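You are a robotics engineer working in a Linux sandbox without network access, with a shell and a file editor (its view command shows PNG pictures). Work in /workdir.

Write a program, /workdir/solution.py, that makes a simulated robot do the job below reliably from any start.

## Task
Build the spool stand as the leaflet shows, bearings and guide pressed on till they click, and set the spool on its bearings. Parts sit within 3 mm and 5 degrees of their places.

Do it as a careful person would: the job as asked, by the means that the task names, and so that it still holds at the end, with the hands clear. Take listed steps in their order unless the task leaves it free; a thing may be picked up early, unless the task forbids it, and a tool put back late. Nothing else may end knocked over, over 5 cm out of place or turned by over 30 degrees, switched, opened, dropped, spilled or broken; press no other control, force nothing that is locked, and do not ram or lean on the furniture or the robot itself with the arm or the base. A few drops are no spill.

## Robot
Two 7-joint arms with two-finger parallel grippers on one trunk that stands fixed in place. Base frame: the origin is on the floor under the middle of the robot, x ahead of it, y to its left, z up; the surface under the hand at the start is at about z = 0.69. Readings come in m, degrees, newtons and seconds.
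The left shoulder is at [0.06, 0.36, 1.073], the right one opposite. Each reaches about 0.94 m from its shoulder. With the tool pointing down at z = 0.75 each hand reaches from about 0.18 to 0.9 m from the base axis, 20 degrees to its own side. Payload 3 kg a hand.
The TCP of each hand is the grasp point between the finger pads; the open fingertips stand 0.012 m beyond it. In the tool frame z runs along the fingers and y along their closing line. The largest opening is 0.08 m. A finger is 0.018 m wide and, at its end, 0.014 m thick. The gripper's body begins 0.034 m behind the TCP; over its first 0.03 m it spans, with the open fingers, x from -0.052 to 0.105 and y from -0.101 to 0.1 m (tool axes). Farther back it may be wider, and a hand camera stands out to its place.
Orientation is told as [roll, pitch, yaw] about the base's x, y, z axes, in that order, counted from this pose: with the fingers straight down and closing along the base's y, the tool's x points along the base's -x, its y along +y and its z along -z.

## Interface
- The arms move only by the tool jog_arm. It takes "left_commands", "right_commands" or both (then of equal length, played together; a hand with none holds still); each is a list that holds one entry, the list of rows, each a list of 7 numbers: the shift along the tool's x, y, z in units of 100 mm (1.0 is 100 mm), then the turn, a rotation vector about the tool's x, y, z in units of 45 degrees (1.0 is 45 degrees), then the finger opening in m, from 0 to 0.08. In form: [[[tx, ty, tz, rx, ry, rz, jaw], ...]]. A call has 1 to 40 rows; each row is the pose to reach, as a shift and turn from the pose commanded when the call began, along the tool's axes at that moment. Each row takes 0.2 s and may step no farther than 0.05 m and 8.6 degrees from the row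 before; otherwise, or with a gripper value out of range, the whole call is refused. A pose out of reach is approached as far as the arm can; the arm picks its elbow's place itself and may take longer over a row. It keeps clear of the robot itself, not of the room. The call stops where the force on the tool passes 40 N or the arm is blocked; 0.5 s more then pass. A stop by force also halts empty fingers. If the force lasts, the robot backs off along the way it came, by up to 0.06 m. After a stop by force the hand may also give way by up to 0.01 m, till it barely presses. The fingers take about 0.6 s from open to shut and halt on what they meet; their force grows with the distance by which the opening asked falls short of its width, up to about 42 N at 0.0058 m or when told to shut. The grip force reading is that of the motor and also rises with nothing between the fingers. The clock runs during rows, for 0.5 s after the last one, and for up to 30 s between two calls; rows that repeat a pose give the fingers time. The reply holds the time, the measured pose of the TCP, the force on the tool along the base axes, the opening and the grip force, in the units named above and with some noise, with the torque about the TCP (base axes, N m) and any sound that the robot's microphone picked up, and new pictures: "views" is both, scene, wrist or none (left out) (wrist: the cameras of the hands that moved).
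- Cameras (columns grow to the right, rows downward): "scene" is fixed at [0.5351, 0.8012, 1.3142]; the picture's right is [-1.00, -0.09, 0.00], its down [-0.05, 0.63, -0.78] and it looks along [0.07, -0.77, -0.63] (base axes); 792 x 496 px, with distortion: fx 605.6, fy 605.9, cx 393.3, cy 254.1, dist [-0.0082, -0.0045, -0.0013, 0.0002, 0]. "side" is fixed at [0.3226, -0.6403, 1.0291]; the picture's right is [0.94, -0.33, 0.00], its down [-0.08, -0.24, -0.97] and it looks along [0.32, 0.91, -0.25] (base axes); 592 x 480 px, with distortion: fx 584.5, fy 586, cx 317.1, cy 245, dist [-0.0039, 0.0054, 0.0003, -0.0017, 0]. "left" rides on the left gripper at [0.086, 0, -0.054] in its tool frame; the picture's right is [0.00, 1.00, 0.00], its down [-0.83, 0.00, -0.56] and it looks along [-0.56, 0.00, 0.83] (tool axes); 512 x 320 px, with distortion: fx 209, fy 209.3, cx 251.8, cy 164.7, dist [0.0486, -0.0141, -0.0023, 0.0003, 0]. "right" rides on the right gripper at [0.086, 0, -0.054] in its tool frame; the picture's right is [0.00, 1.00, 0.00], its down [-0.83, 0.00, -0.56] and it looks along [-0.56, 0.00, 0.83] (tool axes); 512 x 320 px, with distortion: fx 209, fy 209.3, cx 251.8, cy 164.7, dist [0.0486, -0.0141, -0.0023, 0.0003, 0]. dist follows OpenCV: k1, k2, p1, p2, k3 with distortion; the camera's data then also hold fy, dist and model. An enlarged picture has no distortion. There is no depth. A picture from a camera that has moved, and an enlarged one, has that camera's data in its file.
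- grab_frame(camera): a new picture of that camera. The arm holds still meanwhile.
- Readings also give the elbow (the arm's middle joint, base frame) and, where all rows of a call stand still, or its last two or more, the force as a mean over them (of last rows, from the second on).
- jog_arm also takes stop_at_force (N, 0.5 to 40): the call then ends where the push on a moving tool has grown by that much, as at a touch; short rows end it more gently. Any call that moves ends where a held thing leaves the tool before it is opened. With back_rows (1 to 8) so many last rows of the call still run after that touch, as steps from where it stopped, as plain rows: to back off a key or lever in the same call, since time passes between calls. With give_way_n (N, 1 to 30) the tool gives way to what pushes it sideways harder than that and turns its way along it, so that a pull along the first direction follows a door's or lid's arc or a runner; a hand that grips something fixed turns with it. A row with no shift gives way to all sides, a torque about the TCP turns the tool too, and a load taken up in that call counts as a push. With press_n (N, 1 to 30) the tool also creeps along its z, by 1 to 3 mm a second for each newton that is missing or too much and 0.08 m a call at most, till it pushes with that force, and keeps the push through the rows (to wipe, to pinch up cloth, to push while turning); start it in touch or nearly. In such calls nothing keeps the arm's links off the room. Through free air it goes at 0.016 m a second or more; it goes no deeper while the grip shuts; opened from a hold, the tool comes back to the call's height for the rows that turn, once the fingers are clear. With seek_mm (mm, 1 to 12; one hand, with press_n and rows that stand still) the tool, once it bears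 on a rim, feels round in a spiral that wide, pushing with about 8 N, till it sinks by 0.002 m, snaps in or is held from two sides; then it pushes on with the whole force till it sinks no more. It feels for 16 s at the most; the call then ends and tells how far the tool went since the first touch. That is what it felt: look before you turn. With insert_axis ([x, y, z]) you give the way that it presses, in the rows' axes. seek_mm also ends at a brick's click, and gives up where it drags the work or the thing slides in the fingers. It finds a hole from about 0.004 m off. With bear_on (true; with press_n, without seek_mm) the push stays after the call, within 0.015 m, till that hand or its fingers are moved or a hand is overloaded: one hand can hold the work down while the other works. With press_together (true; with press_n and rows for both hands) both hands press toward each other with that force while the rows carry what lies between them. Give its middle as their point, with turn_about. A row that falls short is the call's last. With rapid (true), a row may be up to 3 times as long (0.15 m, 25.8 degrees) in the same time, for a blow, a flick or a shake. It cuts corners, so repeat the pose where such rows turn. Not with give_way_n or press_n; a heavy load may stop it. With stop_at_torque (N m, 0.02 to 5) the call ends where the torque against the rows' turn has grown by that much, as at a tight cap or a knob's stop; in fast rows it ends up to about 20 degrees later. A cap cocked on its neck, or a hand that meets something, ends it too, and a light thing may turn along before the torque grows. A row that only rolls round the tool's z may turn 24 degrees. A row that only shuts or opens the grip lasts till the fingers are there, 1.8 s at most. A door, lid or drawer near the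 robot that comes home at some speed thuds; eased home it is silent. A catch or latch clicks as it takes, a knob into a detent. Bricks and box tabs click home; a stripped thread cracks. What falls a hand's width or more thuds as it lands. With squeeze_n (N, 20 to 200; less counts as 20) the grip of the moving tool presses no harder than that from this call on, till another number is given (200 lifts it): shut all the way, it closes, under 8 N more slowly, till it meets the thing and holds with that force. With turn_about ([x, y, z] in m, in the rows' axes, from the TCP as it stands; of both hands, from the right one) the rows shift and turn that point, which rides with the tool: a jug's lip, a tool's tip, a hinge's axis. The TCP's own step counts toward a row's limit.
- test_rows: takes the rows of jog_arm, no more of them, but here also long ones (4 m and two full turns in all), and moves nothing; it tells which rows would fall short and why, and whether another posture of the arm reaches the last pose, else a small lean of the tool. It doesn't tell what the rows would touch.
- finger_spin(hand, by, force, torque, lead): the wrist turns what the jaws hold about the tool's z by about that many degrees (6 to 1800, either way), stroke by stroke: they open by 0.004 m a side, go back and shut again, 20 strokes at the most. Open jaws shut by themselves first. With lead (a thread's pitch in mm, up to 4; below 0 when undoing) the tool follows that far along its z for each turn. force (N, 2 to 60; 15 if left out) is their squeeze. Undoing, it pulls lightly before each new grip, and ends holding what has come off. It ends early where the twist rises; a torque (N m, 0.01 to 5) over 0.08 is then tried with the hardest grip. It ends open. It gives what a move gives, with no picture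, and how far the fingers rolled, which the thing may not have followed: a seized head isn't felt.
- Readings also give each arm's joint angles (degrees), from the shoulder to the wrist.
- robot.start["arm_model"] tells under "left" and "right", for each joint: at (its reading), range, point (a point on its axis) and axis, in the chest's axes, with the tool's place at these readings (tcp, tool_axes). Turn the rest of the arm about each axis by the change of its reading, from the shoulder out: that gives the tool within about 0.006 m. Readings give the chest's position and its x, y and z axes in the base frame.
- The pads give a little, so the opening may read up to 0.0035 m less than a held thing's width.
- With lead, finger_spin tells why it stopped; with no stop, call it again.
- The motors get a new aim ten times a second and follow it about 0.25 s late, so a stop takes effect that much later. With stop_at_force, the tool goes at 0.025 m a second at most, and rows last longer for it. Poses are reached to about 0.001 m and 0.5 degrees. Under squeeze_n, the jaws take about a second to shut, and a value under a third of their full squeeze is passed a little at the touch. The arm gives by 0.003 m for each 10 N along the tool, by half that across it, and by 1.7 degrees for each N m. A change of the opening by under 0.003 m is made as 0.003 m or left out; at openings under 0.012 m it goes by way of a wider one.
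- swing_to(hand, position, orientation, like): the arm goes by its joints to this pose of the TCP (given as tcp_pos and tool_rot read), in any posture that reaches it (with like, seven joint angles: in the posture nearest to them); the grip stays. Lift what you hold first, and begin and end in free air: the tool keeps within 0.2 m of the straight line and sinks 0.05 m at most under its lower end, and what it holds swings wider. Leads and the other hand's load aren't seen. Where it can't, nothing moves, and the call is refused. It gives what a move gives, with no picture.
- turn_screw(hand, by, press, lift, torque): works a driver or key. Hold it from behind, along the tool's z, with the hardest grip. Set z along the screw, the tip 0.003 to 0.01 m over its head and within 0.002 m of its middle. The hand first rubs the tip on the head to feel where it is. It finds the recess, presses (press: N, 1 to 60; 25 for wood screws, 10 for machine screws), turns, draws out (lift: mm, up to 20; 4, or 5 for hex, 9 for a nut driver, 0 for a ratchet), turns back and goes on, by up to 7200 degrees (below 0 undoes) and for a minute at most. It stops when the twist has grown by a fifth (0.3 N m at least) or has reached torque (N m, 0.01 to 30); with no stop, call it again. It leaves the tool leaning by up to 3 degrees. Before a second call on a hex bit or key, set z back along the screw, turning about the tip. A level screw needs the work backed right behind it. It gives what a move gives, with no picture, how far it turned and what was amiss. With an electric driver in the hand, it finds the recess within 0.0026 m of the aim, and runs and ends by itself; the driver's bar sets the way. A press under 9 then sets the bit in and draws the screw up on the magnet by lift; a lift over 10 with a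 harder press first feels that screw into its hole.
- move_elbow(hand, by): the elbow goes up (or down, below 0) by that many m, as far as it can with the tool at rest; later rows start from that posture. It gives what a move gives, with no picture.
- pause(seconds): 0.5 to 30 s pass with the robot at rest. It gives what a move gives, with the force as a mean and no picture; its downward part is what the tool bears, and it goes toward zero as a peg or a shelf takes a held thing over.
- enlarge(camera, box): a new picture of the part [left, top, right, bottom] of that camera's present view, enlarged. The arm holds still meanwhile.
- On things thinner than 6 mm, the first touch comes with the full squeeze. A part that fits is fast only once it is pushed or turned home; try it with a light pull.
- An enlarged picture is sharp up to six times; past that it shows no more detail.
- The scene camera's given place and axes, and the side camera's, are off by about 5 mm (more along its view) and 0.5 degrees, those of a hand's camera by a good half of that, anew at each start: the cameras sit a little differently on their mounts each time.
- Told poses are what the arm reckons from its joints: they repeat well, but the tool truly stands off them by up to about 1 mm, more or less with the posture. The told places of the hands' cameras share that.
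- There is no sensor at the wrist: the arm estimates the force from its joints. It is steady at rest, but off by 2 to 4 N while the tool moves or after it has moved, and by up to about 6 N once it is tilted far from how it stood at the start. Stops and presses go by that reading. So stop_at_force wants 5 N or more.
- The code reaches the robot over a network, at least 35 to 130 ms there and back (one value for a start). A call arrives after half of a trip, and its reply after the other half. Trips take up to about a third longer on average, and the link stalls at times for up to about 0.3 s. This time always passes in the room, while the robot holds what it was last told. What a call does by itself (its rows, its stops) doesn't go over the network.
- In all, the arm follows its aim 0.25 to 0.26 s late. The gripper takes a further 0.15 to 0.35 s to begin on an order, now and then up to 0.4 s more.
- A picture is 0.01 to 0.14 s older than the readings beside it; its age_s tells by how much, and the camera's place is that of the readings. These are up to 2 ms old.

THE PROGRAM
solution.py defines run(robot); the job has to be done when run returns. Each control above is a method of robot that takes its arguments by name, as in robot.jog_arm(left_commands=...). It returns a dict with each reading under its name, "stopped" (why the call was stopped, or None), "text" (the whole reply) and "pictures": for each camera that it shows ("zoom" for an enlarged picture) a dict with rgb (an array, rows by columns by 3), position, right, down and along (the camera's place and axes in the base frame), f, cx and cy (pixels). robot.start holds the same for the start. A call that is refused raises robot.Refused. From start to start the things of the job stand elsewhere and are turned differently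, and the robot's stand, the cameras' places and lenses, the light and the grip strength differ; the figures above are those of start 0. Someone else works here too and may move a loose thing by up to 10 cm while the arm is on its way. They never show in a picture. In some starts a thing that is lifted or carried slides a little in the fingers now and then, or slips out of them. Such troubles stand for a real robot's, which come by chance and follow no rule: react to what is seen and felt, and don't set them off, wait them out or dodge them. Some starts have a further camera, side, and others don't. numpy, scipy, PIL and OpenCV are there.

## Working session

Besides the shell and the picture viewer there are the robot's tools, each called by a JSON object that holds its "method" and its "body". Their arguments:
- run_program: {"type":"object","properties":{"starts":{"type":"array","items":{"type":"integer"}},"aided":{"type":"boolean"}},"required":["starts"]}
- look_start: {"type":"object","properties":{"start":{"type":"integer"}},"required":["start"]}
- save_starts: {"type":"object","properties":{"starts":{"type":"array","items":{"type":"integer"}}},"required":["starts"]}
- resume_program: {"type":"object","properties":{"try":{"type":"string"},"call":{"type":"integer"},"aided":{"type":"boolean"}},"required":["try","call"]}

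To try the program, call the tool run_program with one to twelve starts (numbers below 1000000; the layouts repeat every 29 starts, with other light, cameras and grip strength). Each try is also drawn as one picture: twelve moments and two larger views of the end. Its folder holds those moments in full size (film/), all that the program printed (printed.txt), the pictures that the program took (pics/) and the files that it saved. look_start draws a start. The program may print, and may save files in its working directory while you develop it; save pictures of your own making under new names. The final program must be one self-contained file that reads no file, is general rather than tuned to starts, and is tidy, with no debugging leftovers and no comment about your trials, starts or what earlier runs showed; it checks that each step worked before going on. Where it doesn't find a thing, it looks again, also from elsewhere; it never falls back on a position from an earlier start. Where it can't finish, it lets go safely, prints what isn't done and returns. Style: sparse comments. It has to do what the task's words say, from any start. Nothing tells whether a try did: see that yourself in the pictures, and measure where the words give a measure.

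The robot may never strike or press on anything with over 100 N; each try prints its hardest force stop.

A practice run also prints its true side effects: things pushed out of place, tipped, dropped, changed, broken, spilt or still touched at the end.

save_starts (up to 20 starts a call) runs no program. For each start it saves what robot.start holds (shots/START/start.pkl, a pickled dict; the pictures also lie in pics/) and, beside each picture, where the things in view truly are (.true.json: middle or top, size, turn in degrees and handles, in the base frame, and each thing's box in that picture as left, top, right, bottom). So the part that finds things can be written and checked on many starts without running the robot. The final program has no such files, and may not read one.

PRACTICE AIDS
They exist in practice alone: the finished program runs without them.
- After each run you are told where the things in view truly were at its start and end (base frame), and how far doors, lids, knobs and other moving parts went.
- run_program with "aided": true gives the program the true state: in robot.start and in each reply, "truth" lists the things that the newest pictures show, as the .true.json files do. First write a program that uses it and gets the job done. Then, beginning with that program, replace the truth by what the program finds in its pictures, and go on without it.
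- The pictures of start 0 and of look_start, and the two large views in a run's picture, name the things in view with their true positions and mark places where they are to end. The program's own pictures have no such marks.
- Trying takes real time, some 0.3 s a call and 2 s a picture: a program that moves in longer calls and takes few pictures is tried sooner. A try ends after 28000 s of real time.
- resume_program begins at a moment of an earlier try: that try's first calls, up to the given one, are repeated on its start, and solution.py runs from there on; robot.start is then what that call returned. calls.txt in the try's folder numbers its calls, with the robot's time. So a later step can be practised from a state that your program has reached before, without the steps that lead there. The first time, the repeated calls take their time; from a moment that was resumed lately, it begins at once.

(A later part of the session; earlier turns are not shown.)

{"method": "run_program", "body": {"starts": [6,7], "aided": true}}

```text
start 6: the program ran to its end; ended at 842 s after 400 calls; force stops 0; side effects: none; picture: runs/028_start6/film.png
truly, at the start (base frame, m): stand base middle [0.711, 0.027, 0.698], turned -171.0 degrees; side frame middle [0.507, 0.163, 0.699], turned -105.0 degrees; side frame middle [0.662, 0.179, 0.699], turned 18.0 degrees; sample spool middle [0.697, -0.184, 0.766], turned -27.0 degrees; ball bearing middle [0.556, 0.021, 0.705], turned -89.0 degrees; ball bearing middle [0.557, -0.032, 0.705], turned -89.0 degrees; ball bearing middle [0.558, -0.085, 0.705], turned -89.0 degrees; ball bearing middle [0.559, -0.138, 0.705], turned -89.0 degrees; filament guide middle [0.56, -0.191, 0.733], turned -89.0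 degrees; spool cradle middle [0.697, -0.184, 0.698], turned -27.0 degrees; peg board middle [0.558, -0.085, 0.699], turned -89.0 degrees
truly, at the end (base frame, m): stand base middle [0.627, 0.199, 0.698], turned -175.0 degrees; side frame middle [0.641, 0.178, 0.721], turned -175.0 degrees; side frame middle [0.693, 0.609, 0.699], turned 60.0 degrees; sample spool middle [0.697, -0.184, 0.766], turned -27.0 degrees; ball bearing middle [0.58, 0.03, 0.696], turned -89.0 degrees; ball bearing middle [0.682, 0.186, 0.724], turned 178.0 degrees; ball bearing middle [0.598, 0.178, 0.724], turned 178.0 degrees; ball bearing middle [0.669, 0.574, 0.703], turned -21.0 degrees; filament guide middle [0.559, -0.191, 0.733], turned -89.0 degrees; peg board middle [0.557, -0.085, 0.699], turned -89.0 degrees; spool cradle middle [0.697, -0.184, 0.698], turned -27.0 degrees; leaflet middle [0.92, -0.022, 0.823], turned -90.0 degrees
the first frame: the frame is not where it was
the first frame: the bearing slipped out of the left hand
the first frame: the frame slipped out of the left hand
the first frame: the frame is not where it was
the first frame: the frame is not where it was
the second frame: the bearing slipped out of the left hand
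the second frame: no loose bearing is to be had

start 7: the program ran to its end; ended at 897 s after 407 calls; force stops 0; side effects: none; picture: runs/028_start7/film.png
truly, at the start (base frame, m): stand base middle [0.772, -0.007, 0.698], turned -68.0 degrees; side frame middle [0.639, 0.234, 0.699], turned -76.0 degrees; side frame middle [0.777, 0.171, 0.699], turned -70.0 degrees; sample spool middle [0.733, -0.226, 0.766], turned -10.0 degrees; ball bearing middle [0.604, 0.066, 0.705], turned -96.0 degrees; ball bearing middle [0.599, 0.013, 0.705], turned -96.0 degrees; ball bearing middle [0.594, -0.04, 0.705], turned -96.0 degrees; ball bearing middle [0.588, -0.092, 0.705], turned -96.0 degrees; filament guide middle [0.583, -0.145, 0.733], turned -96.0 degrees; peg board middle [0.594, -0.04, 0.699], turned -96.0 degrees; spool cradle middle [0.733, -0.226, 0.698], turned -10.0 degrees
truly, at the end (base frame, m): stand base middle [0.731, 0.272, 0.698], turned -57.0 degrees; side frame middle [0.744, 0.295, 0.721], turned -57.0 degrees; side frame middle [0.705, 0.269, 0.721], turned 123.0 degrees; sample spool middle [0.725, 0.283, 0.793], turned 123.0 degrees; ball bearing middle [0.718, 0.328, 0.724], turned -57.0 degrees; ball bearing middle [0.764, 0.258, 0.724], turned -57.0 degrees; ball bearing middle [0.731, 0.237, 0.724], turned 119.0 degrees; ball bearing middle [0.685, 0.307, 0.724], turned -17.0 degrees; filament guide middle [0.769, 0.213, 0.736], turned -57.0 degrees
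truly, parts that move: spare teaching panel stop button slides from 0 (shut) to 5 (open) mm: 0 at the start, 0 to 0 on the way, 0 at the end
the spool: the spool does not sit as it should in the left hand
the spool: the spool slipped out of the left hand
the spool: the spool does not go between the frames
```

```bash
cd /workdir; ls; ls dev src; wc -l src/*; ls runs 2>/dev/null | tail -5
```

```text
dev
pics
runs
shots
solution.py
src
start0
tools_summary.py
dev:
ba.pkl
brief.sh
cal1.py
cal2.py
col.py
geo1.py
geo2.py
geo3.py
geo4.py
hooks.py
last.sh
leaflets.pkl
lib.py
lib0.py
mk.sh
mont.py
mounts.pkl
old_push.py
plot_rooms.py
rooms.pkl
sub.py
t1.py
t_bear.py
t_bear2.py
t_plan.py
t_plan2.py
t_slide.py
t_speck.py
t_survey.py
t_x.py
x_bear.py
x_drag.py
x_drop.py
x_frame.py
x_ins.py
x_look.py
x_run.py
x_survey.py

src:
a_geom.py
b_vision.py
c_arm.py
d_room.py
e_survey.py
f_hands.py
g_push.py
h_job.py
  124 src/a_geom.py
  250 src/b_vision.py
  177 src/c_arm.py
  108 src/d_room.py
  166 src/e_survey.py
  219 src/f_hands.py
   42 src/g_push.py
  474 src/h_job.py
 1560 total
027_start7
027_start8
027_start9
028_start6
028_start7
```

```bash
cd /workdir; cat src/a_geom.py src/b_vision.py
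```

```text
import contextlib
import copy
import itertools

import cv2
import numpy as np
from scipy.ndimage import gaussian_filter1d
from scipy.spatial import ConvexHull, cKDTree
from scipy.spatial.transform import Rotation

MM, TABLE = 0.001, 0.69
X, Y, UP = np.eye(3)


class Trouble(Exception):
    """A step did not work; the caller may look again and retry."""


# ---------------------------------------------------------------- poses (4 x 4)

def pose(rot=None, pos=(0, 0, 0)):
    out = np.eye(4)
    if rot is not None:
        out[:3, :3] = rot
    out[:3, 3] = pos
    return out


def shift(x, y, z):
    return pose(None, (x, y, z))


def turn(axis, degrees):
    axis = np.eye(3)["xyz".index(axis)] if isinstance(axis, str) else unit(axis)
    return pose(Rotation.from_rotvec(axis * np.radians(degrees)).as_matrix())


def facing(x, z, pos):
    return pose(np.stack([x, np.cross(z, x), z], 1), pos)


def twist(x):
    return pose(Rotation.from_rotvec(x[3:]).as_matrix(), x[:3])


def untwist(p):
    return np.r_[p[:3, 3], Rotation.from_matrix(p[:3, :3]).as_rotvec()]


def inv(p):
    return pose(p[:3, :3].T, -p[:3, :3].T @ p[:3, 3])


def put(p, points):
    return np.asarray(points) @ p[:3, :3].T + p[:3, 3]


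def unit(v):
    v = np.asarray(v, float)
    return v / np.maximum(np.linalg.norm(v, axis=-1, keepdims=True), 1e-12)


def heading(degrees):
    return np.array([np.cos(np.radians(degrees)), np.sin(np.radians(degrees)), 0.0])


def bearing_of(v):
    return float(np.degrees(np.arctan2(v[1], v[0])))


def wrap(degrees):
    return (degrees + 180) % 360 - 180


def flat(x, y, z, yaw):
    return shift(x, y, z) @ turn("z", yaw)


def raised(p, height):
    return shift(0, 0, height) @ p


def drawn_off(tool, height):
    """The tool this much higher, on a way that keeps its pads in their planes."""
    way = UP - tool[:3, 1] * tool[2, 1]
    return shift(*way * height / max(way[2], 0.3)) @ tool


def tilt_of(p):
    return np.degrees(np.arccos(np.clip(p[..., 2, 2], -1, 1)))


def apart(a, b):
    d = untwist(inv(a) @ b)
    return float(np.linalg.norm(d[:3])), float(np.degrees(np.linalg.norm(d[3:])))


def between(a, b, t):
    rot = a[:3, :3] @ twist(untwist(inv(a) @ b) * t)[:3, :3]
    return pose(rot, a[:3, 3] * (1 - t) + b[:3, 3] * t)


def stepped(poses, step):
    """The way through these poses, after the first, in steps of at most this length and 7 degrees."""
    path = []
    for a, b in zip(poses, poses[1:]):
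        far, turned = apart(a, b)
        count = int(max(far / step, turned / 7)) + 1
        path += [between(a, b, (k + 1) / count) for k in range(count)]
    return path


DOWN = pose(np.diag([-1.0, 1.0, -1.0]))
FLIP, OVER = turn("z", 180), turn("y", 180)
CAMERA = pose(np.array([[0, -0.8273, -0.5617], [1, 0, 0], [0, -0.5617, 0.8273]]), (0.086, 0, -0.054))
CAMERA[:3, :3] = Rotation.from_matrix(CAMERA[:3, :3]).as_matrix()


def hold(point, yaw, lean=0):
    """Tool pose at a point: fingers down, camera toward yaw + 180, the hand leaning toward yaw."""
    return flat(*point, yaw) @ turn("y", lean) @ DOWN


OPEN, STRETCHED = 0.08, 40
# ---------------------------------------------------------------- pictures and edge fitting

def tint(rgb, name):
    """How strongly pixels show a part's colour: about 0 on the table, 1 on the part."""
    r, g, b = (rgb[..., k] + 6.0 for k in range(3))
    if name == "orange":
        glare = np.interp(r, (200, 245), (1, 1.9))
        return np.minimum(glare * np.minimum((r - g) / (r + g) / 0.26, (r - b) / (r + b) / 0.40), 1.1)
    if name == "blue":
        return np.minimum((b - r) / (b + r) / 0.30, (b - g) / (b + g) / 0.14)
    if name == "teal":
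        return np.minimum(np.minimum((g - r) / (g + r), (b - r) / (b + r)) / 0.28, 1.3 + (g - b) / (g + b) / 0.15)
    if name == "purple":
        return np.minimum((r - g) / (r + g) / 0.16, (b - g) / (b + g) / 0.24)
    raise ValueError(name)


class Picture:
    """An undistorted, white-balanced picture from a hand's camera."""

    def __init__(self, raw, hand, mount, white=(1, 1, 1)):
        self.rgb = (raw["rgb"] / np.asarray(white)).astype(np.float32)
        self.f, self.centre = raw["f"], np.array([raw["cx"], raw["cy"]])
        self.size = np.array(self.rgb.shape[1::-1])
        self.hand, self.mount, self.hidden = hand, mount, np.zeros(self.rgb.shape[:2], np.uint8)

    @property
    def camera(self):
        return self.hand @ self.mount

    def project(self, points):
        q = put(inv(self.camera), points)
        return q[..., :2] / np.maximum(q[..., 2:], 1e-3) * self.f + self.centre

    def ray(self, uv):
        d = (np.asarray(uv, float) - self.centre) / self.f
        return unit(np.concatenate([d, np.ones_like(d[..., :1])], -1)) @ self.camera[:3, :3].T

    def on_level(self, uv, z):
        eye, d = self.camera[:3, 3], self.ray(uv)
        return eye + d * (z - eye[2]) / d[..., 2:]

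    def sample(self, uv, image=None):
        image, spots = self.rgb if image is None else image, np.reshape(uv, (-1, 2)).astype(np.float32)
        table = np.concatenate([spots, np.zeros((1024 - len(spots) % 1024, 2), np.float32)]).reshape(-1, 1024, 2)
        values = cv2.remap(image, table, None, cv2.INTER_LINEAR, borderMode=cv2.BORDER_REPLICATE)
        return values.reshape(-1, *image.shape[2:])[:len(spots)].reshape(*np.shape(uv)[:-1], *image.shape[2:])

    def hide(self, points):
        cv2.fillConvexPoly(self.hidden, cv2.convexHull(self.project(points).clip(-9e3, 9e3).astype(np.int32)), 1)

    def hide_fingers(self, jaw):
        for side in (-1, 1):
            for zs, ys in (((-0.008, 0.013), (-0.001, 0.016)), ((-0.035, -0.006), (0.005, 0.03))):
                self.hide(put(self.hand, [(x, side * (jaw / 2 + y), z) for x in (-0.012, 0.012) for y in ys for z in zs]))

    def shows(self, uv, margin=0):
        return ((uv > margin) & (uv < self.size - 1 - margin)).all(-1) & (self.sample(uv, self.hidden) == 0)


class Shape:
    """Sample points on a part's edges, each with the normals of the two faces that meet there.

    An OUTLINE is a silhouette of the part's colour. On a face that looks at the camera, a STEP is
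    where it gets darker, and a HOLE where it does so within the part's colour."""
    OUTLINE, HOLE, STEP = range(3)

    def __init__(self, colour=None):
        self.colour, self.rows = colour, []

    def line(self, a, b, face, other, kind, step):
        a, b = np.asarray(a, float), np.asarray(b, float)
        n = max(1, int(round(np.linalg.norm(b - a) / step)))
        for t in (np.arange(n) + 0.5) / n:
            self.rows.append(np.r_[a + (b - a) * t, unit(b - a), face, other, kind])

    def loop(self, corners, z, face, kind, step, at=np.eye(4), outward=1):
        rot = at[:3, :3]
        for a, b in zip(corners, np.roll(corners, -1, 0)):
            d = unit(np.subtract(b, a)) * outward
            self.line(put(at, [*a, z]), put(at, [*b, z]), rot @ [0, 0, face], rot @ [d[1], -d[0], 0], kind, step)

    def prism(self, corners, z0, z1, step, at=np.eye(4)):
        self.loop(corners, z1, 1, self.OUTLINE, step, at)
        self.loop(corners, z0, -1, self.OUTLINE, step, at)
        sides = [at[:3, :3] @ [d[1], -d[0], 0] for d in unit(np.roll(corners, -1, 0) - corners)]
        for corner, face, other in zip(corners, sides, np.roll(sides, 1, 0)):
            self.line(put(at, [*corner, z0]), put(at, [*corner, z1]), face, other, self.OUTLINE, step / 2)

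    def ring(self, radius, z, face, kind, n, at=np.eye(4), outward=1):
        for a in np.arange(n) * 360 / n:
            out, rot = heading(a), at[:3, :3]
            self.rows.append(np.r_[put(at, out * radius + UP * z), rot @ heading(a + 90), rot @ UP * face,
                                   rot @ out * outward, kind])

    def points(self, at):
        return put(at, np.array(self.rows)[:, :3])

    def seen_from(self, eye):
        rows = np.array(self.rows)
        point, along, face, other, kind = rows[:, :3], rows[:, 3:6], rows[:, 6:9], rows[:, 9:12], rows[:, 12]
        view = unit(eye - point)
        a, b = (view * face).sum(1), (view * other).sum(1)
        show = np.where(kind == self.OUTLINE, a * b < 0, a > 0.1)
        out = np.where((kind == self.OUTLINE)[:, None], face + other, other)
        return point[show], along[show], out[show], kind[show]


def find_edges(picture, shape, at, reach):
    """Image edges within reach (m) of the shape's own: model points, pixels, normals, and how many were due."""
    point, along, out, kind = shape.seen_from(put(inv(at), picture.camera[:3, 3]))
    uv = picture.project(put(at, point))
    keep = picture.shows(uv, 5)
    point, along, out, kind, uv = (a[keep] for a in (point, along, out, kind, uv))
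    if not len(point):
        return point, uv, uv, 0
    tangent = unit(picture.project(put(at, point + along * 1e-4)) - uv)
    normal = tangent[:, ::-1] * [-1, 1]
    normal *= np.where(((picture.project(put(at, point + out * 1e-4)) - uv) * normal).sum(1) < 0, -1, 1)[:, None]
    span = np.maximum(reach * picture.f / np.linalg.norm(put(at, point) - picture.camera[:3, 3], axis=1), 1.5)
    s = np.arange(-np.ceil(span.max()) - 4, np.ceil(span.max()) + 4.1, 0.5)
    line = uv[:, None] + s[None, :, None] * normal[:, None]
    profile = sum(picture.sample(line + k * tangent[:, None]) for k in (-2, -1, 0, 1, 2)) / 5
    slope = gaussian_filter1d(profile, 1.8, axis=1, order=1) * 2
    smooth = gaussian_filter1d(profile, 1.5, axis=1)
    inner, outer = np.roll(smooth, 5, 1), np.roll(smooth, -5, 1)
    strength = np.linalg.norm(slope, axis=-1)
    good = strength > 0.03 * np.linalg.norm(smooth, axis=-1) + 1.0
    if shape.colour:
        mine, theirs = tint(inner, shape.colour), tint(outer, shape.colour)
        coloured = (mine > 0.5) & np.where((kind == Shape.HOLE)[:, None], theirs > 0.1, theirs < mine - 0.35)
        good &= coloured | (kind == Shape.STEP)[:, None]
    good &= (outer.sum(-1) < 0.85 * inner.sum(-1)) | (kind == Shape.OUTLINE)[:, None]
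    good &= (strength >= np.roll(strength, 1, 1)) & (strength >= np.roll(strength, -1, 1)) & (abs(s) <= span[:, None])
    score = good * strength * np.exp(-0.5 * (s / span[:, None]) ** 2)
    i, rows = score.argmax(1).clip(1, len(s) - 2), np.arange(len(point))
    lo, mid, hi = strength[rows, i - 1], strength[rows, i], strength[rows, i + 1]
    offset = s[i] + 0.25 * (lo - hi) / np.minimum(lo - 2 * mid + hi, -1e-6)
    ok = score[rows, i] > 0
    return point[ok], (uv + offset[:, None] * normal)[ok], normal[ok], len(point)


def contrast(picture, shape, at, offsets, gap=0.7 * MM):
    """For each offset of the shape (in its own axes): how well its bright-to-dark steps meet the picture's."""
    rows = np.array(shape.rows)
    rows = rows[rows[:, 12] == Shape.STEP]
    light = np.log(picture.rgb.mean(-1) + 6)
    inner, outer = (picture.sample(picture.project(put(at, offsets[:, None] + rows[:, :3] + way * rows[:, 9:12])), light)
                    for way in (-gap, gap))
    return (inner - outer).clip(-0.7, 0.7).mean(1) / 0.7


def grid(*spans, step):
    return np.array(list(itertools.product(*(np.arange(-round(s / step), round(s / step) + 1) * step for s in spans))))


def misfit(picture, at, edges):
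    point, pixel, normal, _ = edges
    return ((picture.project(put(at, point)) - pixel) * normal).sum(1)


def refine(residuals, x, soft):
    """Robust Gauss-Newton steps on x, which is scaled so that its prior is 0 give or take 1."""
    for _ in range(4):
        r = residuals(x)
        jac = np.stack([(residuals(x + step) - r) / 0.01 for step in np.eye(len(x)) * 0.01], 1)
        weight = min(1, 60 / len(r)) / (soft ** 2 + r ** 2)
        x = x - np.linalg.solve(jac.T * weight @ jac + np.eye(len(x)), jac.T * weight @ r + x)
    return x


def fit(picture, shape, guess, slack, reach):
    """The part's pose from its edges, and the share of them that agree.

    slack: how far each of the guess's own six freedoms may be off (m, degrees; 0 holds it)."""
    slack, x = np.r_[slack[:3], np.radians(slack[3:])], np.zeros(6)
    scale = picture.f / np.linalg.norm(shape.points(guess).mean(0) - picture.camera[:3, 3])
    for step in (reach, reach, reach / 2, reach / 4, 0.5 * MM, 0.4 * MM):
        edges = find_edges(picture, shape, guess @ twist(x * slack), step)
        if len(edges[0]) < 8:
            return guess, 0.0
        x = refine(lambda y: misfit(picture, guess @ twist(y * slack), edges), x, max(0.5, 0.25 * step * scale))
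    at = guess @ twist(x * slack)
    return at, float((abs(misfit(picture, at, edges)) < max(1, 0.2 * MM * scale)).sum() / edges[3])


def box(x0, x1, y0, y1):
    return np.array([(x0, y0), (x1, y0), (x1, y1), (x0, y1)])


# ---------------------------------------------------------------- the parts
# Base: origin in the middle of its top, x toward the guide's socket.
# Frame: origin in the middle of its foot, half-way through the plate; y to the lobes, z along the pins.
# Bearing: origin in the middle of its upper face. Guide: origin at its foot, x through the eye.
# Spool: origin in its middle, y along its axis.

BASE_HEIGHT, BASE_OUTLINE = 0.016, box(-0.084, 0.084, -0.043, 0.043)
SLOT_X, SLOT_Y, SLOT_DEPTH, SOCKET_X = -0.012, 0.0285, 0.010, 0.070
PLATE, PIN_X, PIN_Y, PIN_TOP, BEARING_TOP = 0.008, 0.042, 0.028, 0.0135, 0.0125
EYE, SOCKET_DEPTH, SPOOL_HEIGHT = 0.067, 0.010, 0.087
LOBE = [(0.042 + 0.018 * np.cos(a), 0.032 + 0.018 * np.sin(a)) for a in np.radians(np.arange(0, 151, 15))]
FRAME_OUTLINE = np.array([(-0.06, 0), (0.06, 0), *LOBE, (0.014, 0.02), (-0.014, 0.02), *[(-x, y) for x, y in LOBE[::-1]]])
BASE_HOLES = [box(SLOT_X - 0.0603, SLOT_X + 0.0603, y - 0.0042, y + 0.0042) for y in (SLOT_Y, -SLOT_Y)]
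BASE_HOLES.append(box(SOCKET_X - 0.0052, SOCKET_X + 0.0052, -0.0052, 0.0052))


def base_shape():
    shape = Shape("blue")
    shape.prism(BASE_OUTLINE, -0.014, 0, 0.004)
    for hole in BASE_HOLES:
        shape.loop(hole, 0, 1, Shape.HOLE, 0.004, outward=-1)
    return shape


def frame_shape():
    shape = Shape("orange")
    shape.prism(FRAME_OUTLINE, -PLATE / 2, PLATE / 2, 0.003)
    return shape


def bearing_shape():
    shape = Shape()
    shape.ring(0.00586, -0.0003, 1, Shape.STEP, 24)
    shape.ring(0.00931, -0.0003, 1, Shape.STEP, 36, outward=-1)
    return shape


def circle(radius, n):
    return np.array([heading(a)[:2] * radius for a in np.arange(n) * 360 / n])


def guide_shape():
    shape = Shape("teal")
    shape.prism(box(-0.005, 0.005, -0.005, 0.005), 0, 0.055, 0.003)
    shape.prism(circle(0.011, 24), -0.005, 0.005, 0.003, facing(Y, X, (0, 0, EYE)))
    return shape


def spool_shape():
    shape = Shape("purple")
    for a in range(0, 360, 5):
        out, before, after, along = put(turn("x", 90), [heading(a + b) for b in (0, -2.5, 2.5, 90)])
        shape.line(out * 0.064 - Y * 0.018, out * 0.064 + Y * 0.018, before, after, Shape.OUTLINE, 0.003)
        for side in (-1, 1):
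            shape.rows.append(np.r_[out * 0.07 + Y * side * 0.02, along, out, -Y * side, Shape.STEP])
    return shape


BASE, FRAME, BEARING, GUIDE, SPOOL = base_shape(), frame_shape(), bearing_shape(), guide_shape(), spool_shape()
SHAPES = {"base": BASE, "frame": FRAME, "bearing": BEARING, "guide": GUIDE, "spool": SPOOL}
```

```bash
cd /workdir; cat src/c_arm.py src/d_room.py
```

```text
# ---------------------------------------------------------------- one arm

def finger_shape(jaw):
    shape, face = Shape(), (1, 0, -1)
    for side in (-1, 1):
        def y(beyond):
            return side * (jaw / 2 + beyond)
        shape.line((0.00918, y(0.0035), 0.00938), (0.00918, y(0.0085), 0.00938), face, (0, 0, -1), Shape.STEP, MM)
        shape.line((0.00918, y(0.00934), 0.008), (0.00918, y(0.00934), -0.005), face, (0, -side, 0), Shape.STEP, 1.3 * MM)
        shape.line((-0.00918, y(0.0035), -0.00533), (-0.00918, y(0.0075), -0.00533), face, (1, 0, 0), Shape.STEP, MM)
    return shape


class Arm:
    def __init__(self, robot, name, readings):
        self.robot, self.name, self.readings = robot, name, readings
        model = robot.start["arm_model"][name]
        self.zero, self.range = np.array(model["at"]), np.array(model["range"])
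        self.axes, self.points = unit(model["axis"]), np.array(model["point"])
        self.home = pose(Rotation.from_matrix(np.transpose(model["tool_axes"])).as_matrix(), model["tcp"])
        self.chest = pose(np.transpose(robot.start["chest axes"]), robot.start["chest position"])
        self.shoulder = put(self.chest, self.points[0])
        self.aim, self.jaw = self.pose, min(self.width, OPEN)
        self.mount, self.white, self.load, self.sounds = CAMERA, np.ones(3), None, ""

    def read(self, key):
        return np.array(self.readings[f"{self.name}_{key}"], float)

    @property
    def pose(self):
        rot = Rotation.from_euler("xyz", self.read("tool_rot"), degrees=True).as_matrix()
        return pose(rot, self.read("tcp_pos")) @ DOWN

    @property
    def width(self):
        return float(self.read("gripper_width"))

    def forward(self, q):
        """Tool poses, joint axes and joint points for rows of joint angles."""
        chain, axes, points = np.tile(self.chest, (len(q), 1, 1)), [], []
        for angle, axis, point in zip(np.radians(q - self.zero).T, self.axes, self.points):
            axes.append(chain[:, :3, :3] @ axis)
            points.append(chain[:, :3, :3] @ point + chain[:, :3, 3])
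            step = np.tile(np.eye(4), (len(q), 1, 1))
            step[:, :3, :3] = Rotation.from_rotvec(np.outer(angle, axis)).as_matrix()
            step[:, :3, 3] = point - step[:, :3, :3] @ point
            chain = chain @ step
        return chain @ self.home, np.stack(axes, 1), np.stack(points, 1)

    def solve(self, poses, any_roll=False):
        """Elbow-up joint angles for tool poses, their joint points, and the room left to any limit (degrees)."""
        poses = np.array(poses).reshape(-1, 4, 4)
        q, used = np.tile([0.0, 20, 0, 100, 0, 60, 0], (len(poses), 1)), [0, 1, 3, 4, 5]
        way = poses[:, :3, 3] - 0.2 * poses[:, :3, 2] - self.shoulder
        q[:, 0] = np.degrees(np.arctan2(way[:, 1], way[:, 0])) * np.sign(self.axes[0, 2])
        for _ in range(22):
            tool, axes, points = self.forward(q)
            tip, z = tool[:, None, :3, 3], tool[:, None, :3, 2]
            error = np.concatenate([poses[:, :3, 3] - tip[:, 0], 0.3 * (poses[:, :3, 2] - z[:, 0])], 1)
            jac = np.concatenate([np.cross(axes, tip - points), 0.3 * np.cross(axes, z)], 2)[:, used]
            step = np.degrees(np.linalg.solve(jac @ jac.transpose(0, 2, 1) + 4e-4 * np.eye(5), jac @ error[..., None])[..., 0])
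            q[:, used] += step / np.maximum(abs(step).max(1, keepdims=True) / 20, 1)
            q[:, 3] = q[:, 3].clip(STRETCHED - 8, None)
        x, wanted, middle = tool[:, :3, 0], poses[:, :3, 0], self.range[6].mean()
        roll = np.degrees(np.arctan2((np.cross(x, wanted) * axes[:, 6]).sum(1), (x * wanted).sum(1)))
        q[:, 6] = middle + wrap(roll - middle)
        room = np.minimum(q - self.range[:, 0], self.range[:, 1] - q)[:, :6 if any_roll else 7]
        room = np.minimum(room.min(1), q[:, 3] - STRETCHED)
        return q, points, np.where(np.linalg.norm(error, axis=1) < 0.002, room, -90)

    def play(self, path, **options):
        """Plays poses as rows and tells whether the touch that was asked for ended them."""
        while path:
            back = inv(self.aim)
            steps = list(itertools.takewhile(lambda s: np.linalg.norm(s[3:]) < 2.8, (untwist(back @ p) for p in path[:40])))
            rows = [[*map(float, s[:3] * 10), *map(float, np.degrees(s[3:]) / 45), float(self.jaw)] for s in steps]
            reply = self.robot.jog_arm(**{self.name + "_commands": [rows]}, **options)
            self.readings.update(reply)
            self.sounds += str(reply.get("heard") or "")
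            played, path = [self.aim, *path[:len(rows)]], path[len(rows):]
            self.aim = played[-1]
            if reply["stopped"]:
                self.aim = min(stepped(played, 0.0003), key=lambda p: np.dot(apart(p, self.pose), (1, 0.0003)))
            if self.load and self.width < self.held - 0.003:
                kind, self.load = self.load.kind, None
                raise Trouble(f"the {kind} slipped out of the {self.name} hand")
            if reply["stopped"]:
                if "stop_at_force" not in options:
                    raise Trouble(f"the {self.name} arm was stopped: {reply['stopped']}")
                return True
        return False

    def feel(self, *targets, step, **options):
        """A move that may meet something and stay off its target."""
        return self.play(stepped([self.aim, *targets], step) + [targets[-1]], **options)

    def move(self, *targets, step=0.035):
        """A move through free air, corrected till the hand is there."""
        for _ in range(3):
            self.play(stepped([self.aim, *targets], step) + [targets[-1]] * 2)
            far, turned = apart(self.aim, self.pose)
            if far < 0.0012 and turned < 1:
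                return
            self.aim, targets = self.pose, targets[-1:]
        if far > 0.005 or turned > 3:
            raise Trouble(f"the {self.name} arm fell short")

    def track(self, target):
        """Close poses on the straight way to the target, turned as by evenly turning joints."""
        q0, q1 = self.read("joint angles"), self.solve(target)[0][0]
        share = np.linspace(0, 1, int(max(abs(q1 - q0).max() / 5, apart(self.aim, target)[0] / 0.018)) + 2)
        poses = self.forward(q0 + np.outer(share, q1 - q0))[0]
        poses[0], poses[-1] = self.aim, target
        poses[:, :3, 3] = np.linspace(self.aim[:3, 3], target[:3, 3], len(poses))
        return poses

    def grip(self, jaw):
        self.jaw, self.load = jaw, None
        self.play([self.aim] * 3)
        return self.width

    def take(self, kind, at, low, high):
        """Shuts the fingers on a thing at this pose; their opening has to come to rest between low and high."""
        self.held = self.grip(0)
        if not low < self.held < high:
            raise Trouble(f"the {self.name} hand did not get hold of the {kind}")
        self.load = Thing(kind, inv(self.pose) @ at)

    def photo(self, points=None, margin=0.008):
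        """An enlarged picture that shows these points, or the whole view."""
        view = Picture(self.robot.start["pictures"][self.name], self.pose, self.mount)
        low, high = np.zeros(2), view.size
        if points is not None:
            points = np.reshape(points, (-1, 3))
            uv = view.project(points)
            pad = margin * view.f / np.linalg.norm(points - view.camera[:3, 3], axis=1).min()
            low, high = (uv.min(0) - pad).clip(0, view.size), (uv.max(0) + pad).clip(0, view.size)
            half = view.size * np.clip(((high - low) / view.size).max(), 1 / 6, 1) / 2
            middle = ((low + high) / 2).clip(half, view.size - half)
            low, high = middle - half, middle + half
        reply = self.robot.enlarge(camera=self.name, box=[int(round(v)) for v in (*low, *high)])
        raw = reply["pictures"]["zoom"]
        rot = Rotation.from_matrix(np.stack([raw["right"], raw["down"], raw["along"]], 1)).as_matrix()
        hand = pose(rot @ CAMERA[:3, :3].T, self.pose[:3, 3])
        picture = Picture(raw, hand, self.mount, self.white)
        picture.hide_fingers(self.width)
        return picture

    def calibrate(self):
        """Finds how the camera sits on the hand from pictures of the fingers."""
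        shots = []
        for jaw in (0.03, OPEN):
            shape = finger_shape(self.grip(jaw))
            picture = self.photo(shape.points(self.pose), 0.012)
            picture.hidden[:] = 0
            shots.append((picture, shape))

        def remount(x):
            for picture, _ in shots:
                picture.mount = shift(*x[:3] * 3 * MM) @ CAMERA @ twist(np.r_[0, 0, 0, np.radians(x[3:] * 0.3)])

        def residuals(x):
            remount(x)
            return np.concatenate([misfit(p, p.hand, e) for (p, _), e in zip(shots, found)])

        offsets = grid(0.012, 0.012, 0.012, step=MM)
        score = sum(contrast(p, shape, p.hand, offsets, MM) for p, shape in shots)
        x = np.r_[-offsets[score.argmax()] / (3 * MM), 0, 0, 0]
        for reach in (0.002, 0.0015, 0.001, 0.0005):
            remount(x)
            found = [find_edges(p, shape, p.hand, reach) for p, shape in shots]
            x = refine(residuals, x, 1.0)
        if (abs(residuals(x)) < 1).sum() < 0.5 * sum(e[3] for e in found):
            raise Trouble(f"the {self.name} camera does not show the fingers clearly")
        self.mount = shots[0][0].mount


# ---------------------------------------------------------------- what the hands have to keep off

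def block(x0, x1, y0, y1, z0, z1, step=0.007):
    spans = ((x0, x1), (y0, y1), (z0, z1))
    points = np.array(list(itertools.product(*(np.linspace(a, b, int((b - a) / step) + 2) for a, b in spans))))
    return points[np.isclose(points[:, :, None], spans).any((1, 2))]


def drum(radius, z0, z1, step=0.007):
    points = block(-radius, radius, -radius, radius, z0, z1, step)
    points[:, :2] *= np.minimum(1, radius / (np.linalg.norm(points[:, :2], axis=1, keepdims=True) + 1e-9))
    return points


PEGS = (-0.106, -0.053, 0, 0.053, 0.106)
PLATE_CLOUD = np.concatenate([FRAME.points(np.eye(4))[::2], block(-0.05, 0.05, 0.006, 0.014, -0.004, 0.004, 0.01)])
CLOUDS = {
    "base": block(-0.084, 0.084, -0.043, 0.043, -BASE_HEIGHT, 0, 0.009),
    "frame": np.concatenate([PLATE_CLOUD] + [drum(0.011, 0.005, 0.015) + (x, PIN_Y, 0) for x in (-PIN_X, PIN_X)]),
    "bearing": drum(0.011, -0.007, 0),
    "board": np.concatenate([block(-0.128, 0.128, -0.02, 0.02, -0.004, 0, 0.009), [(x, 0, 0.014) for x in PEGS]]),
    "guide": np.concatenate([block(-0.005, 0.005, -0.005, 0.005, 0, 0.056), block(-0.005, 0.005, -0.011, 0.011, 0.056, 0.078)]),
    "spool": put(turn("x", 90), drum(0.07, -0.023, 0.023, 0.01)),
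    "cradle": block(-0.05, 0.05, -0.03, 0.03, 0, 0.018, 0.009),
    "leaflet": block(0, 0, -0.23, 0.23, 0, 0.3, 0.012),
}


class Thing:
    """A thing at a pose, with the parts that are built onto it (at poses in its own axes).

    Unless it is askew, it is known to rest level at its first height."""

    def __init__(self, kind, at, askew=False):
        self.kind, self.at, self.askew, self.parts = kind, at, askew, []
        self.height = at[2, 3]

    @property
    def place(self):
        return self.at[:3, 3]

    @property
    def level(self):
        return self.at if self.askew else flat(*self.place[:2], self.height, bearing_of(self.at[:3, 0]))

    @property
    def cloud(self):
        return put(self.at, np.concatenate([CLOUDS[self.kind]] + [part.cloud for part in self.parts]))


def hand_boxes(jaw):
    """Boxes (low corner, high corner) round the fingers, the gripper's body and its camera."""
    boxes = [((-0.022, -0.104, -0.05), (0.022, 0.104, -0.034)), ((-0.032, -0.104, -0.105), (0.032, 0.104, -0.05)),
             ((-0.052, -0.018, -0.08), (0, 0.018, -0.036)), ((0, -0.024, -0.092), (0.107, 0.024, -0.036))]
    for inner, outer, z0, z1 in ((0, 0.015, -0.008, 0.012), (0.002, 0.022, -0.021, -0.008), (0.006, 0.029, -0.034, -0.021)):
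        boxes += [((-0.01, jaw / 2 + inner, z0), (0.01, jaw / 2 + outer, z1)),
                  ((-0.01, -jaw / 2 - outer, z0), (0.01, -jaw / 2 - inner, z1))]
    return np.array(boxes)


def inset(outline, points):
    """How far points lie inside a convex outline."""
    return -(np.asarray(points)[..., :2] @ outline.equations[:, :2].T + outline.equations[:, 2]).max(-1)


class Room:
    def __init__(self):
        self.things, self.top = [], None

    def all(self, *kinds):
        return [thing for thing in self.things if thing.kind in kinds]

    def one(self, kind):
        if not self.all(kind):
            raise Trouble(f"no {kind} is in sight")
        return self.all(kind)[0]

    def tree(self, skip=()):
        """The points of all things but these, and but what they rest on."""
        points = np.concatenate([t.cloud for t in self.things if t not in skip] + [[(9.0, 9.0, 9.0)]])
        return cKDTree(points[points[:, 2] > min((t.cloud[:, 2].min() + 0.003 for t in skip), default=0)])

    def distance(self, points, things):
        """Level distance from points to the nearest of these things."""
        cloud = np.concatenate([thing.cloud for thing in things] + [[(9.0, 9.0, 9.0)]])
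        return cKDTree(cloud[:, :2]).query(np.asarray(points)[..., :2])[0]

    def clearance(self, arm, poses, jaw, skip=(), any_roll=False, limit=0.02):
        """For each tool pose, the gap (up to limit) between the things and the arm with its load; -1 out of reach."""
        poses, tree, boxes = np.array(poses).reshape(-1, 4, 4), self.tree(skip), hand_boxes(jaw)
        _, joints, room = arm.solve(poses, any_roll)
        middle, half = boxes.mean(1), (boxes[:, 1] - boxes[:, 0]) / 2
        load, gaps = arm.load.cloud if arm.load else None, np.full(len(poses), -1.0)
        for k in np.flatnonzero(room > 0):
            at, (elbow, wrist) = poses[k], joints[k, 3:5]
            balls = np.array([put(at, (0, 0, -0.125)), put(at, (0, 0, -0.2)), wrist, 0.8 * wrist + 0.2 * elbow])
            gap = (tree.query(balls, distance_upper_bound=0.11)[0] - (0.05, 0.065, 0.085, 0.07)).min()
            near = put(inv(at), tree.data[tree.query_ball_point(put(at, (0, 0, -0.045)), 0.13 + limit)])
            near = near[near[:, 2] < 0.012 + limit]
            if len(near):
                gap = min(gap, np.linalg.norm((abs(near[:, None] - middle) - half).clip(0), axis=2).min())
            if arm.load:
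                gap = min(gap, tree.query(put(at, load), distance_upper_bound=limit)[0].min())
            height = put(at, middle)[:, 2] - half @ abs(at[2, :3]) - TABLE
            gaps[k] = min(gap, height[:4].min(), limit) if height[4:].min() > -0.002 else 0
        return gaps
```

```bash
cd /workdir; cat src/e_survey.py src/g_push.py
```

```text
# ---------------------------------------------------------------- the overview

AREA = grid(0.32, 0.64, 0, step=0.004) + (0.72, 0.18, TABLE)
LEAFLET_LEAN = 27
BOARD_HEIGHT, BEARING_HEIGHT, ON_PEG, CRADLED = 0.004, 0.007, 0.015, 0.076
PEG_LEVEL = TABLE + BOARD_HEIGHT + ON_PEG


def footprint(outline, gap):
    """Points inside a flat outline, and points round it at this gap."""
    points = grid(0.16, 0.16, 0, step=0.003)
    contour = (np.array(outline) / MM).astype(np.float32)
    depth = np.array([cv2.pointPolygonTest(contour, tuple(p[:2] / MM), True) for p in points]) * MM
    return tuple(p[np.linspace(0, len(p) - 1, 60).astype(int)]
                 for p in (points[(depth > 0.002) & (depth < 0.014)], points[abs(depth + gap) < 0.0015]))


def white_point(picture):
    uv = picture.project(grid(0.1, 0.25, 0, step=0.005) + (0.72, 0.25, TABLE))
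    colours = picture.sample(uv)[picture.shows(uv)]
    colour = np.median(colours[colours.min(1) >= np.median(colours.min(1))], 0)
    return colour / colour.mean()


class Survey:
    """Finds the things roughly in one overview from each hand. What is found is hidden from later searches."""

    def __init__(self, pictures):
        self.pictures, self.light, self.grey, self.bare = pictures, [], [], []
        for picture in pictures:
            rgb, uv = picture.rgb, picture.project(AREA)
            light = rgb.mean(-1) / np.percentile(picture.sample(uv)[picture.shows(uv)].mean(-1), 70)
            colour = np.ptp(rgb, axis=-1) / (rgb.max(-1) + 1)
            green = (rgb[..., 1] - rgb[..., ::2].max(-1)) / (rgb[..., 1] + 1)
            shade = 1 - light / (cv2.morphologyEx(light, cv2.MORPH_CLOSE, np.ones((35, 35))) + 0.01)
            self.light.append(light)
            self.grey.append(((shade - 0.12) / 0.15).clip(0, 1) * (colour < 0.4) * (light > 0.2))
            self.bare.append(((light > 0.55) & (shade < 0.15) & (colour < 0.16) & (green < 0.03)).astype(np.float32))
        patch = (self.look(self.bare, AREA) > 0.4).reshape(len(np.unique(AREA[:, 0])), -1).astype(np.uint8)
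        _, labels, stats, _ = cv2.connectedComponentsWithStats(cv2.morphologyEx(patch, cv2.MORPH_OPEN, np.ones((3, 3))))
        self.top = ConvexHull(AREA[labels.ravel() == 1 + stats[1:, cv2.CC_STAT_AREA].argmax(), :2])
        self.area = AREA[inset(self.top, AREA) > -0.01]

    def colour(self, name):
        return [((tint(p.rgb, name) - 0.3) / 0.35).clip(0, 1) for p in self.pictures]

    def look(self, fields, points):
        total, count = 0.0, 0
        for picture, field in zip(self.pictures, fields):
            uv = picture.project(points)
            shown = picture.shows(uv)
            total, count = total + shown * picture.sample(uv, field), count + shown
        return total / np.maximum(count, 1)

    def hide(self, thing):
        for picture in self.pictures:
            picture.hide(thing.cloud)
        return thing

    def search(self, fields, height, inside, outside, yaws, spacing=1, others=None):
        """The score and pose at which the fields cover most inside points, and (the others) fewest outside ones."""
        seeds = self.area + UP * height
        seeds = seeds[self.look(fields, seeds) > 0.4][::spacing]
        best = (0.0, None)
        for yaw in yaws if len(seeds) else ():
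            score = self.look(fields, seeds[:, None] + put(turn("z", yaw), inside)).mean(1)
            hopeful = np.argsort(-score)[:100]
            score = score[hopeful] - self.look(others or fields, seeds[hopeful, None] + put(turn("z", yaw), outside)).mean(1)
            if score.max() > best[0]:
                best = (score.max(), flat(*seeds[hopeful[score.argmax()]], yaw))
        return best

    def sharpen(self, kind, *guesses):
        thing = Thing(kind, guesses[0])
        fits = [fit(p, SHAPES[kind], guess, (0.007, 0.007, 0, 0, 0, 4), 0.01) for p in self.pictures for guess in guesses]
        thing.at = max(fits, key=lambda f: f[1])[0]
        return thing

    def spool(self):
        def arc(radius, offsets, angles):
            return np.array([(radius * np.sin(a), y, radius * np.cos(a) - 0.064) for y in offsets for a in np.radians(angles)])

        inside = arc(0.064, (-0.012, 0, 0.012), range(-110, 21, 10))
        outside = np.concatenate([arc(0.07, (-0.027, 0.027), range(-100, 21, 15)), arc(0.076, (-0.012, 0, 0.012), (-130, -120, 35, 45))])
        score, at = self.search(self.colour("purple"), 0.14, inside, outside, range(-90, 90, 4))
        if score < 0.4:
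            return []
        return [self.hide(self.sharpen("spool", raised(at, -0.064)))]

    def leaflet(self):
        """Found by the fine dark line along its foot."""
        lines = []
        for light in self.light:
            ridge = cv2.morphologyEx(np.log(cv2.blur(light, (3, 1)) + 0.03), cv2.MORPH_BLACKHAT, np.ones((7, 1)))
            lines.append((ridge / 0.05).clip(0, 1) * (light > 0.5))
        foot = grid(0, 0.21, 0, step=0.007)
        score, at = self.search(lines, 0, foot, foot - 0.012 * X, range(-25, 26), 3)
        return [self.hide(Thing("leaflet", at @ turn("y", LEAFLET_LEAN)))] if score > 0.3 else []

    def base(self):
        score, at = self.search(self.colour("blue"), 0.009, *footprint(BASE_OUTLINE, 0.012), range(0, 180, 5), 3)
        if score < 0.3:
            return []
        at = raised(at, BASE_HEIGHT - 0.009)
        return [self.sharpen("base", at, at @ FLIP)]

    def patch(self, kind):
        """Where a part's colour shows, whatever its pose."""
        score, at = self.search(self.colour(SHAPES[kind].colour), 0.012, grid(0.012, 0.012, 0, step=0.004), UP[None], [0])
        return [self.hide(Thing(kind, at @ shift(*-CLOUDS[kind].mean(0)), askew=True))] if score > 0.2 else []

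    def frames(self, count):
        found, marks = [], footprint(FRAME_OUTLINE - (0, 0.01), 0.009)
        for _ in range(count):
            score, at = self.search(self.colour("orange"), PLATE / 2, *marks, range(0, 360, 6))
            found += [self.hide(self.sharpen("frame", at @ shift(0, -0.01, 0)))] if score > 0.4 else self.patch("frame")
        return found

    def board(self):
        marks = footprint(box(-0.128, 0.128, -0.02, 0.02), 0.008)
        score, at = self.search(self.grey, BOARD_HEIGHT, *marks, range(-180, 0, 2), 2, [1 - bare for bare in self.bare])
        return [Thing("board", at)] if score > 0.3 else []

    def guide(self, yaw):
        post = np.array([(0, 0, z) for z in np.arange(-0.045, 0.008, 0.003)])
        score, at = self.search(self.colour("teal"), EYE, post, np.array([(0, 0, 0.03), (0, 0, -0.08)]), [yaw])
        return [Thing("guide", at @ shift(0, 0, BOARD_HEIGHT - EYE))] if score > 0.6 else self.patch("guide")


def any_pose(picture, kind):
    """The pose of a part that may have fallen anyhow, and the share of its edges that agree."""
    shape, random = SHAPES[kind], np.random.default_rng(0)
    coloured = cv2.blur(tint(picture.rgb, shape.colour), (3, 3)) > 0.5
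    mask = cv2.morphologyEx((coloured & (picture.hidden == 0)).astype(np.uint8), cv2.MORPH_OPEN, np.ones((5, 5)))
    if mask.sum() < 200:
        return None, 0.0
    rim = np.concatenate(cv2.findContours(mask, cv2.RETR_EXTERNAL, cv2.CHAIN_APPROX_NONE)[0])[:, 0]
    rim = rim[np.linspace(0, len(rim) - 1, 60).astype(int)].astype(np.float32)
    off = cv2.distanceTransform(1 - (mask | picture.hidden), cv2.DIST_L2, 3)
    points = shape.points(np.eye(4))
    middle = points.mean(0)
    points = (points - middle)[np.linspace(0, len(points) - 1, 110).astype(int)]
    centre = np.argwhere(mask).mean(0)[::-1]
    far = 0.012 * picture.f / (picture.camera[2, 3] - TABLE)

    def costs(turns, places):
        world = np.einsum("nij,pj->npi", turns.as_matrix(), points) + places[:, None]
        uv = picture.project(world).astype(np.float32)
        missed = np.sqrt(sum((uv[:, :, None, k] - rim[:, k]) ** 2 for k in range(2)).min(1))
        aloft = (abs(world[..., 2].min(1) - TABLE - 0.008) - 0.01).clip(0)
        return (picture.sample(uv, off).clip(0, far).mean(1) + missed.clip(0, far).mean(1)) / far + 20 * aloft

    turns = Rotation.from_quat(random.normal(size=(3000, 4)))
    heights = TABLE + 0.008 - (turns.as_matrix()[:, 2] @ points.T).min(1)
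    places = picture.on_level(centre, heights[:, None])
    best = np.argsort(costs(turns, places))[:40]
    for spread in np.geomspace(1, 0.15, 12):
        again = np.repeat(best, 25)
        noise = random.normal(size=(len(again), 6)) * spread * (np.arange(len(again)) % 25 > 0)[:, None]
        turns, places = Rotation.from_rotvec(noise[:, 3:] * 0.15) * turns[again], places[again] + noise[:, :3] * 0.005
        cost = costs(turns, places).reshape(-1, 25)
        best = (np.arange(len(cost)) * 25 + cost.argmin(1))[np.argsort(cost.min(1))]
    guesses = [pose(turns[k].as_matrix(), places[k]) @ shift(*-middle) for k in best[:16]]
    return max((fit(picture, shape, guess, (0.006, 0.006, 0.006, 8, 8, 8), 0.004) for guess in guesses), key=lambda f: f[1])


# ---------------------------------------------------------------- towing the base, which is too wide to grip

HOOK_POINTS = (-0.069, -0.026, -0.017, -0.008, 0, 0.008, 0.017, 0.026, 0.045)


def hooks(x, side):
    """Tool poses, in the base's axes, that dip a corner of one open finger into a slot; the most upright first."""
    tools, tips = [], np.array([(a, b, 0.012) for a in (-0.009, 0.009) for b in (-OPEN / 2 - 0.014, OPEN / 2 + 0.014)])
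    for along, across, yaw in itertools.product((10, -10, 25, -25, 40, -40), (27, 40), (0, 90, 180, 270)):
        if along * x > -0.1:
            tool = turn("y", along) @ turn("x", -side * across) @ hold((0, 0, 0), yaw)
            corner = min(put(tool, tips), key=lambda p: p[2])
            tools.append(shift(*(x, side * (SLOT_Y + MM), 0) - corner) @ tool)
    return tools


def plan_tow(room, arm, goals):
    """The straight tow, in line with its middle, that takes the base nearest to a goal: hook and shift."""
    base, goals, tows = room.one("base"), cKDTree(goals[:, :2]), []
    outline, others = base.cloud[::3, :2], cKDTree(np.concatenate([t.cloud[:, :2] for t in room.things if t is not base]))
    least = min(0.012, others.query(outline)[0].min() - MM)
    for x, side in itertools.product(HOOK_POINTS, (-1, 1)):
        ray = np.outer(np.arange(36) * 0.01, base.level[:3, :3] @ unit((x, side * SLOT_Y, 0)))
        free = (others.query(ray[:, None, :2] + outline)[0].min(1) > least) & (inset(room.top, base.place + ray) > 0.07)
        ray = ray[np.logical_and.accumulate(free)]
        left_over = goals.query((base.place + ray)[:, :2])[0].clip(0.007)
        if len(ray) < 2 or left_over.argmin() < 2:
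            continue
        ray = ray[:left_over.argmin() + 1]
        tools = hooks(x, side)
        entry = room.clearance(arm, [raised(base.level @ t, h) for t in tools for h in (0, 0.04)], OPEN, [base])
        for tool in [t for t, gap in zip(tools, entry.reshape(-1, 2).min(1)) if gap > 0.006][:8]:
            gaps = room.clearance(arm, [shift(*end) @ base.level @ tool for end in ray], OPEN, [base])
            end = np.logical_and.accumulate(gaps > 0.005).sum() - 1
            tilt = np.arccos(-tool[2, 2])
            tows.append((left_over[end] + 0.02 * tilt + 0.1 * abs(x) + 0.0002 * end, end, (tool, ray[end])))
    tows = [tow for tow in tows if tow[1] > 1]
    if not tows:
        raise Trouble("there is no way to tow the base within reach")
    return min(tows, key=lambda tow: tow[0])[2]
```

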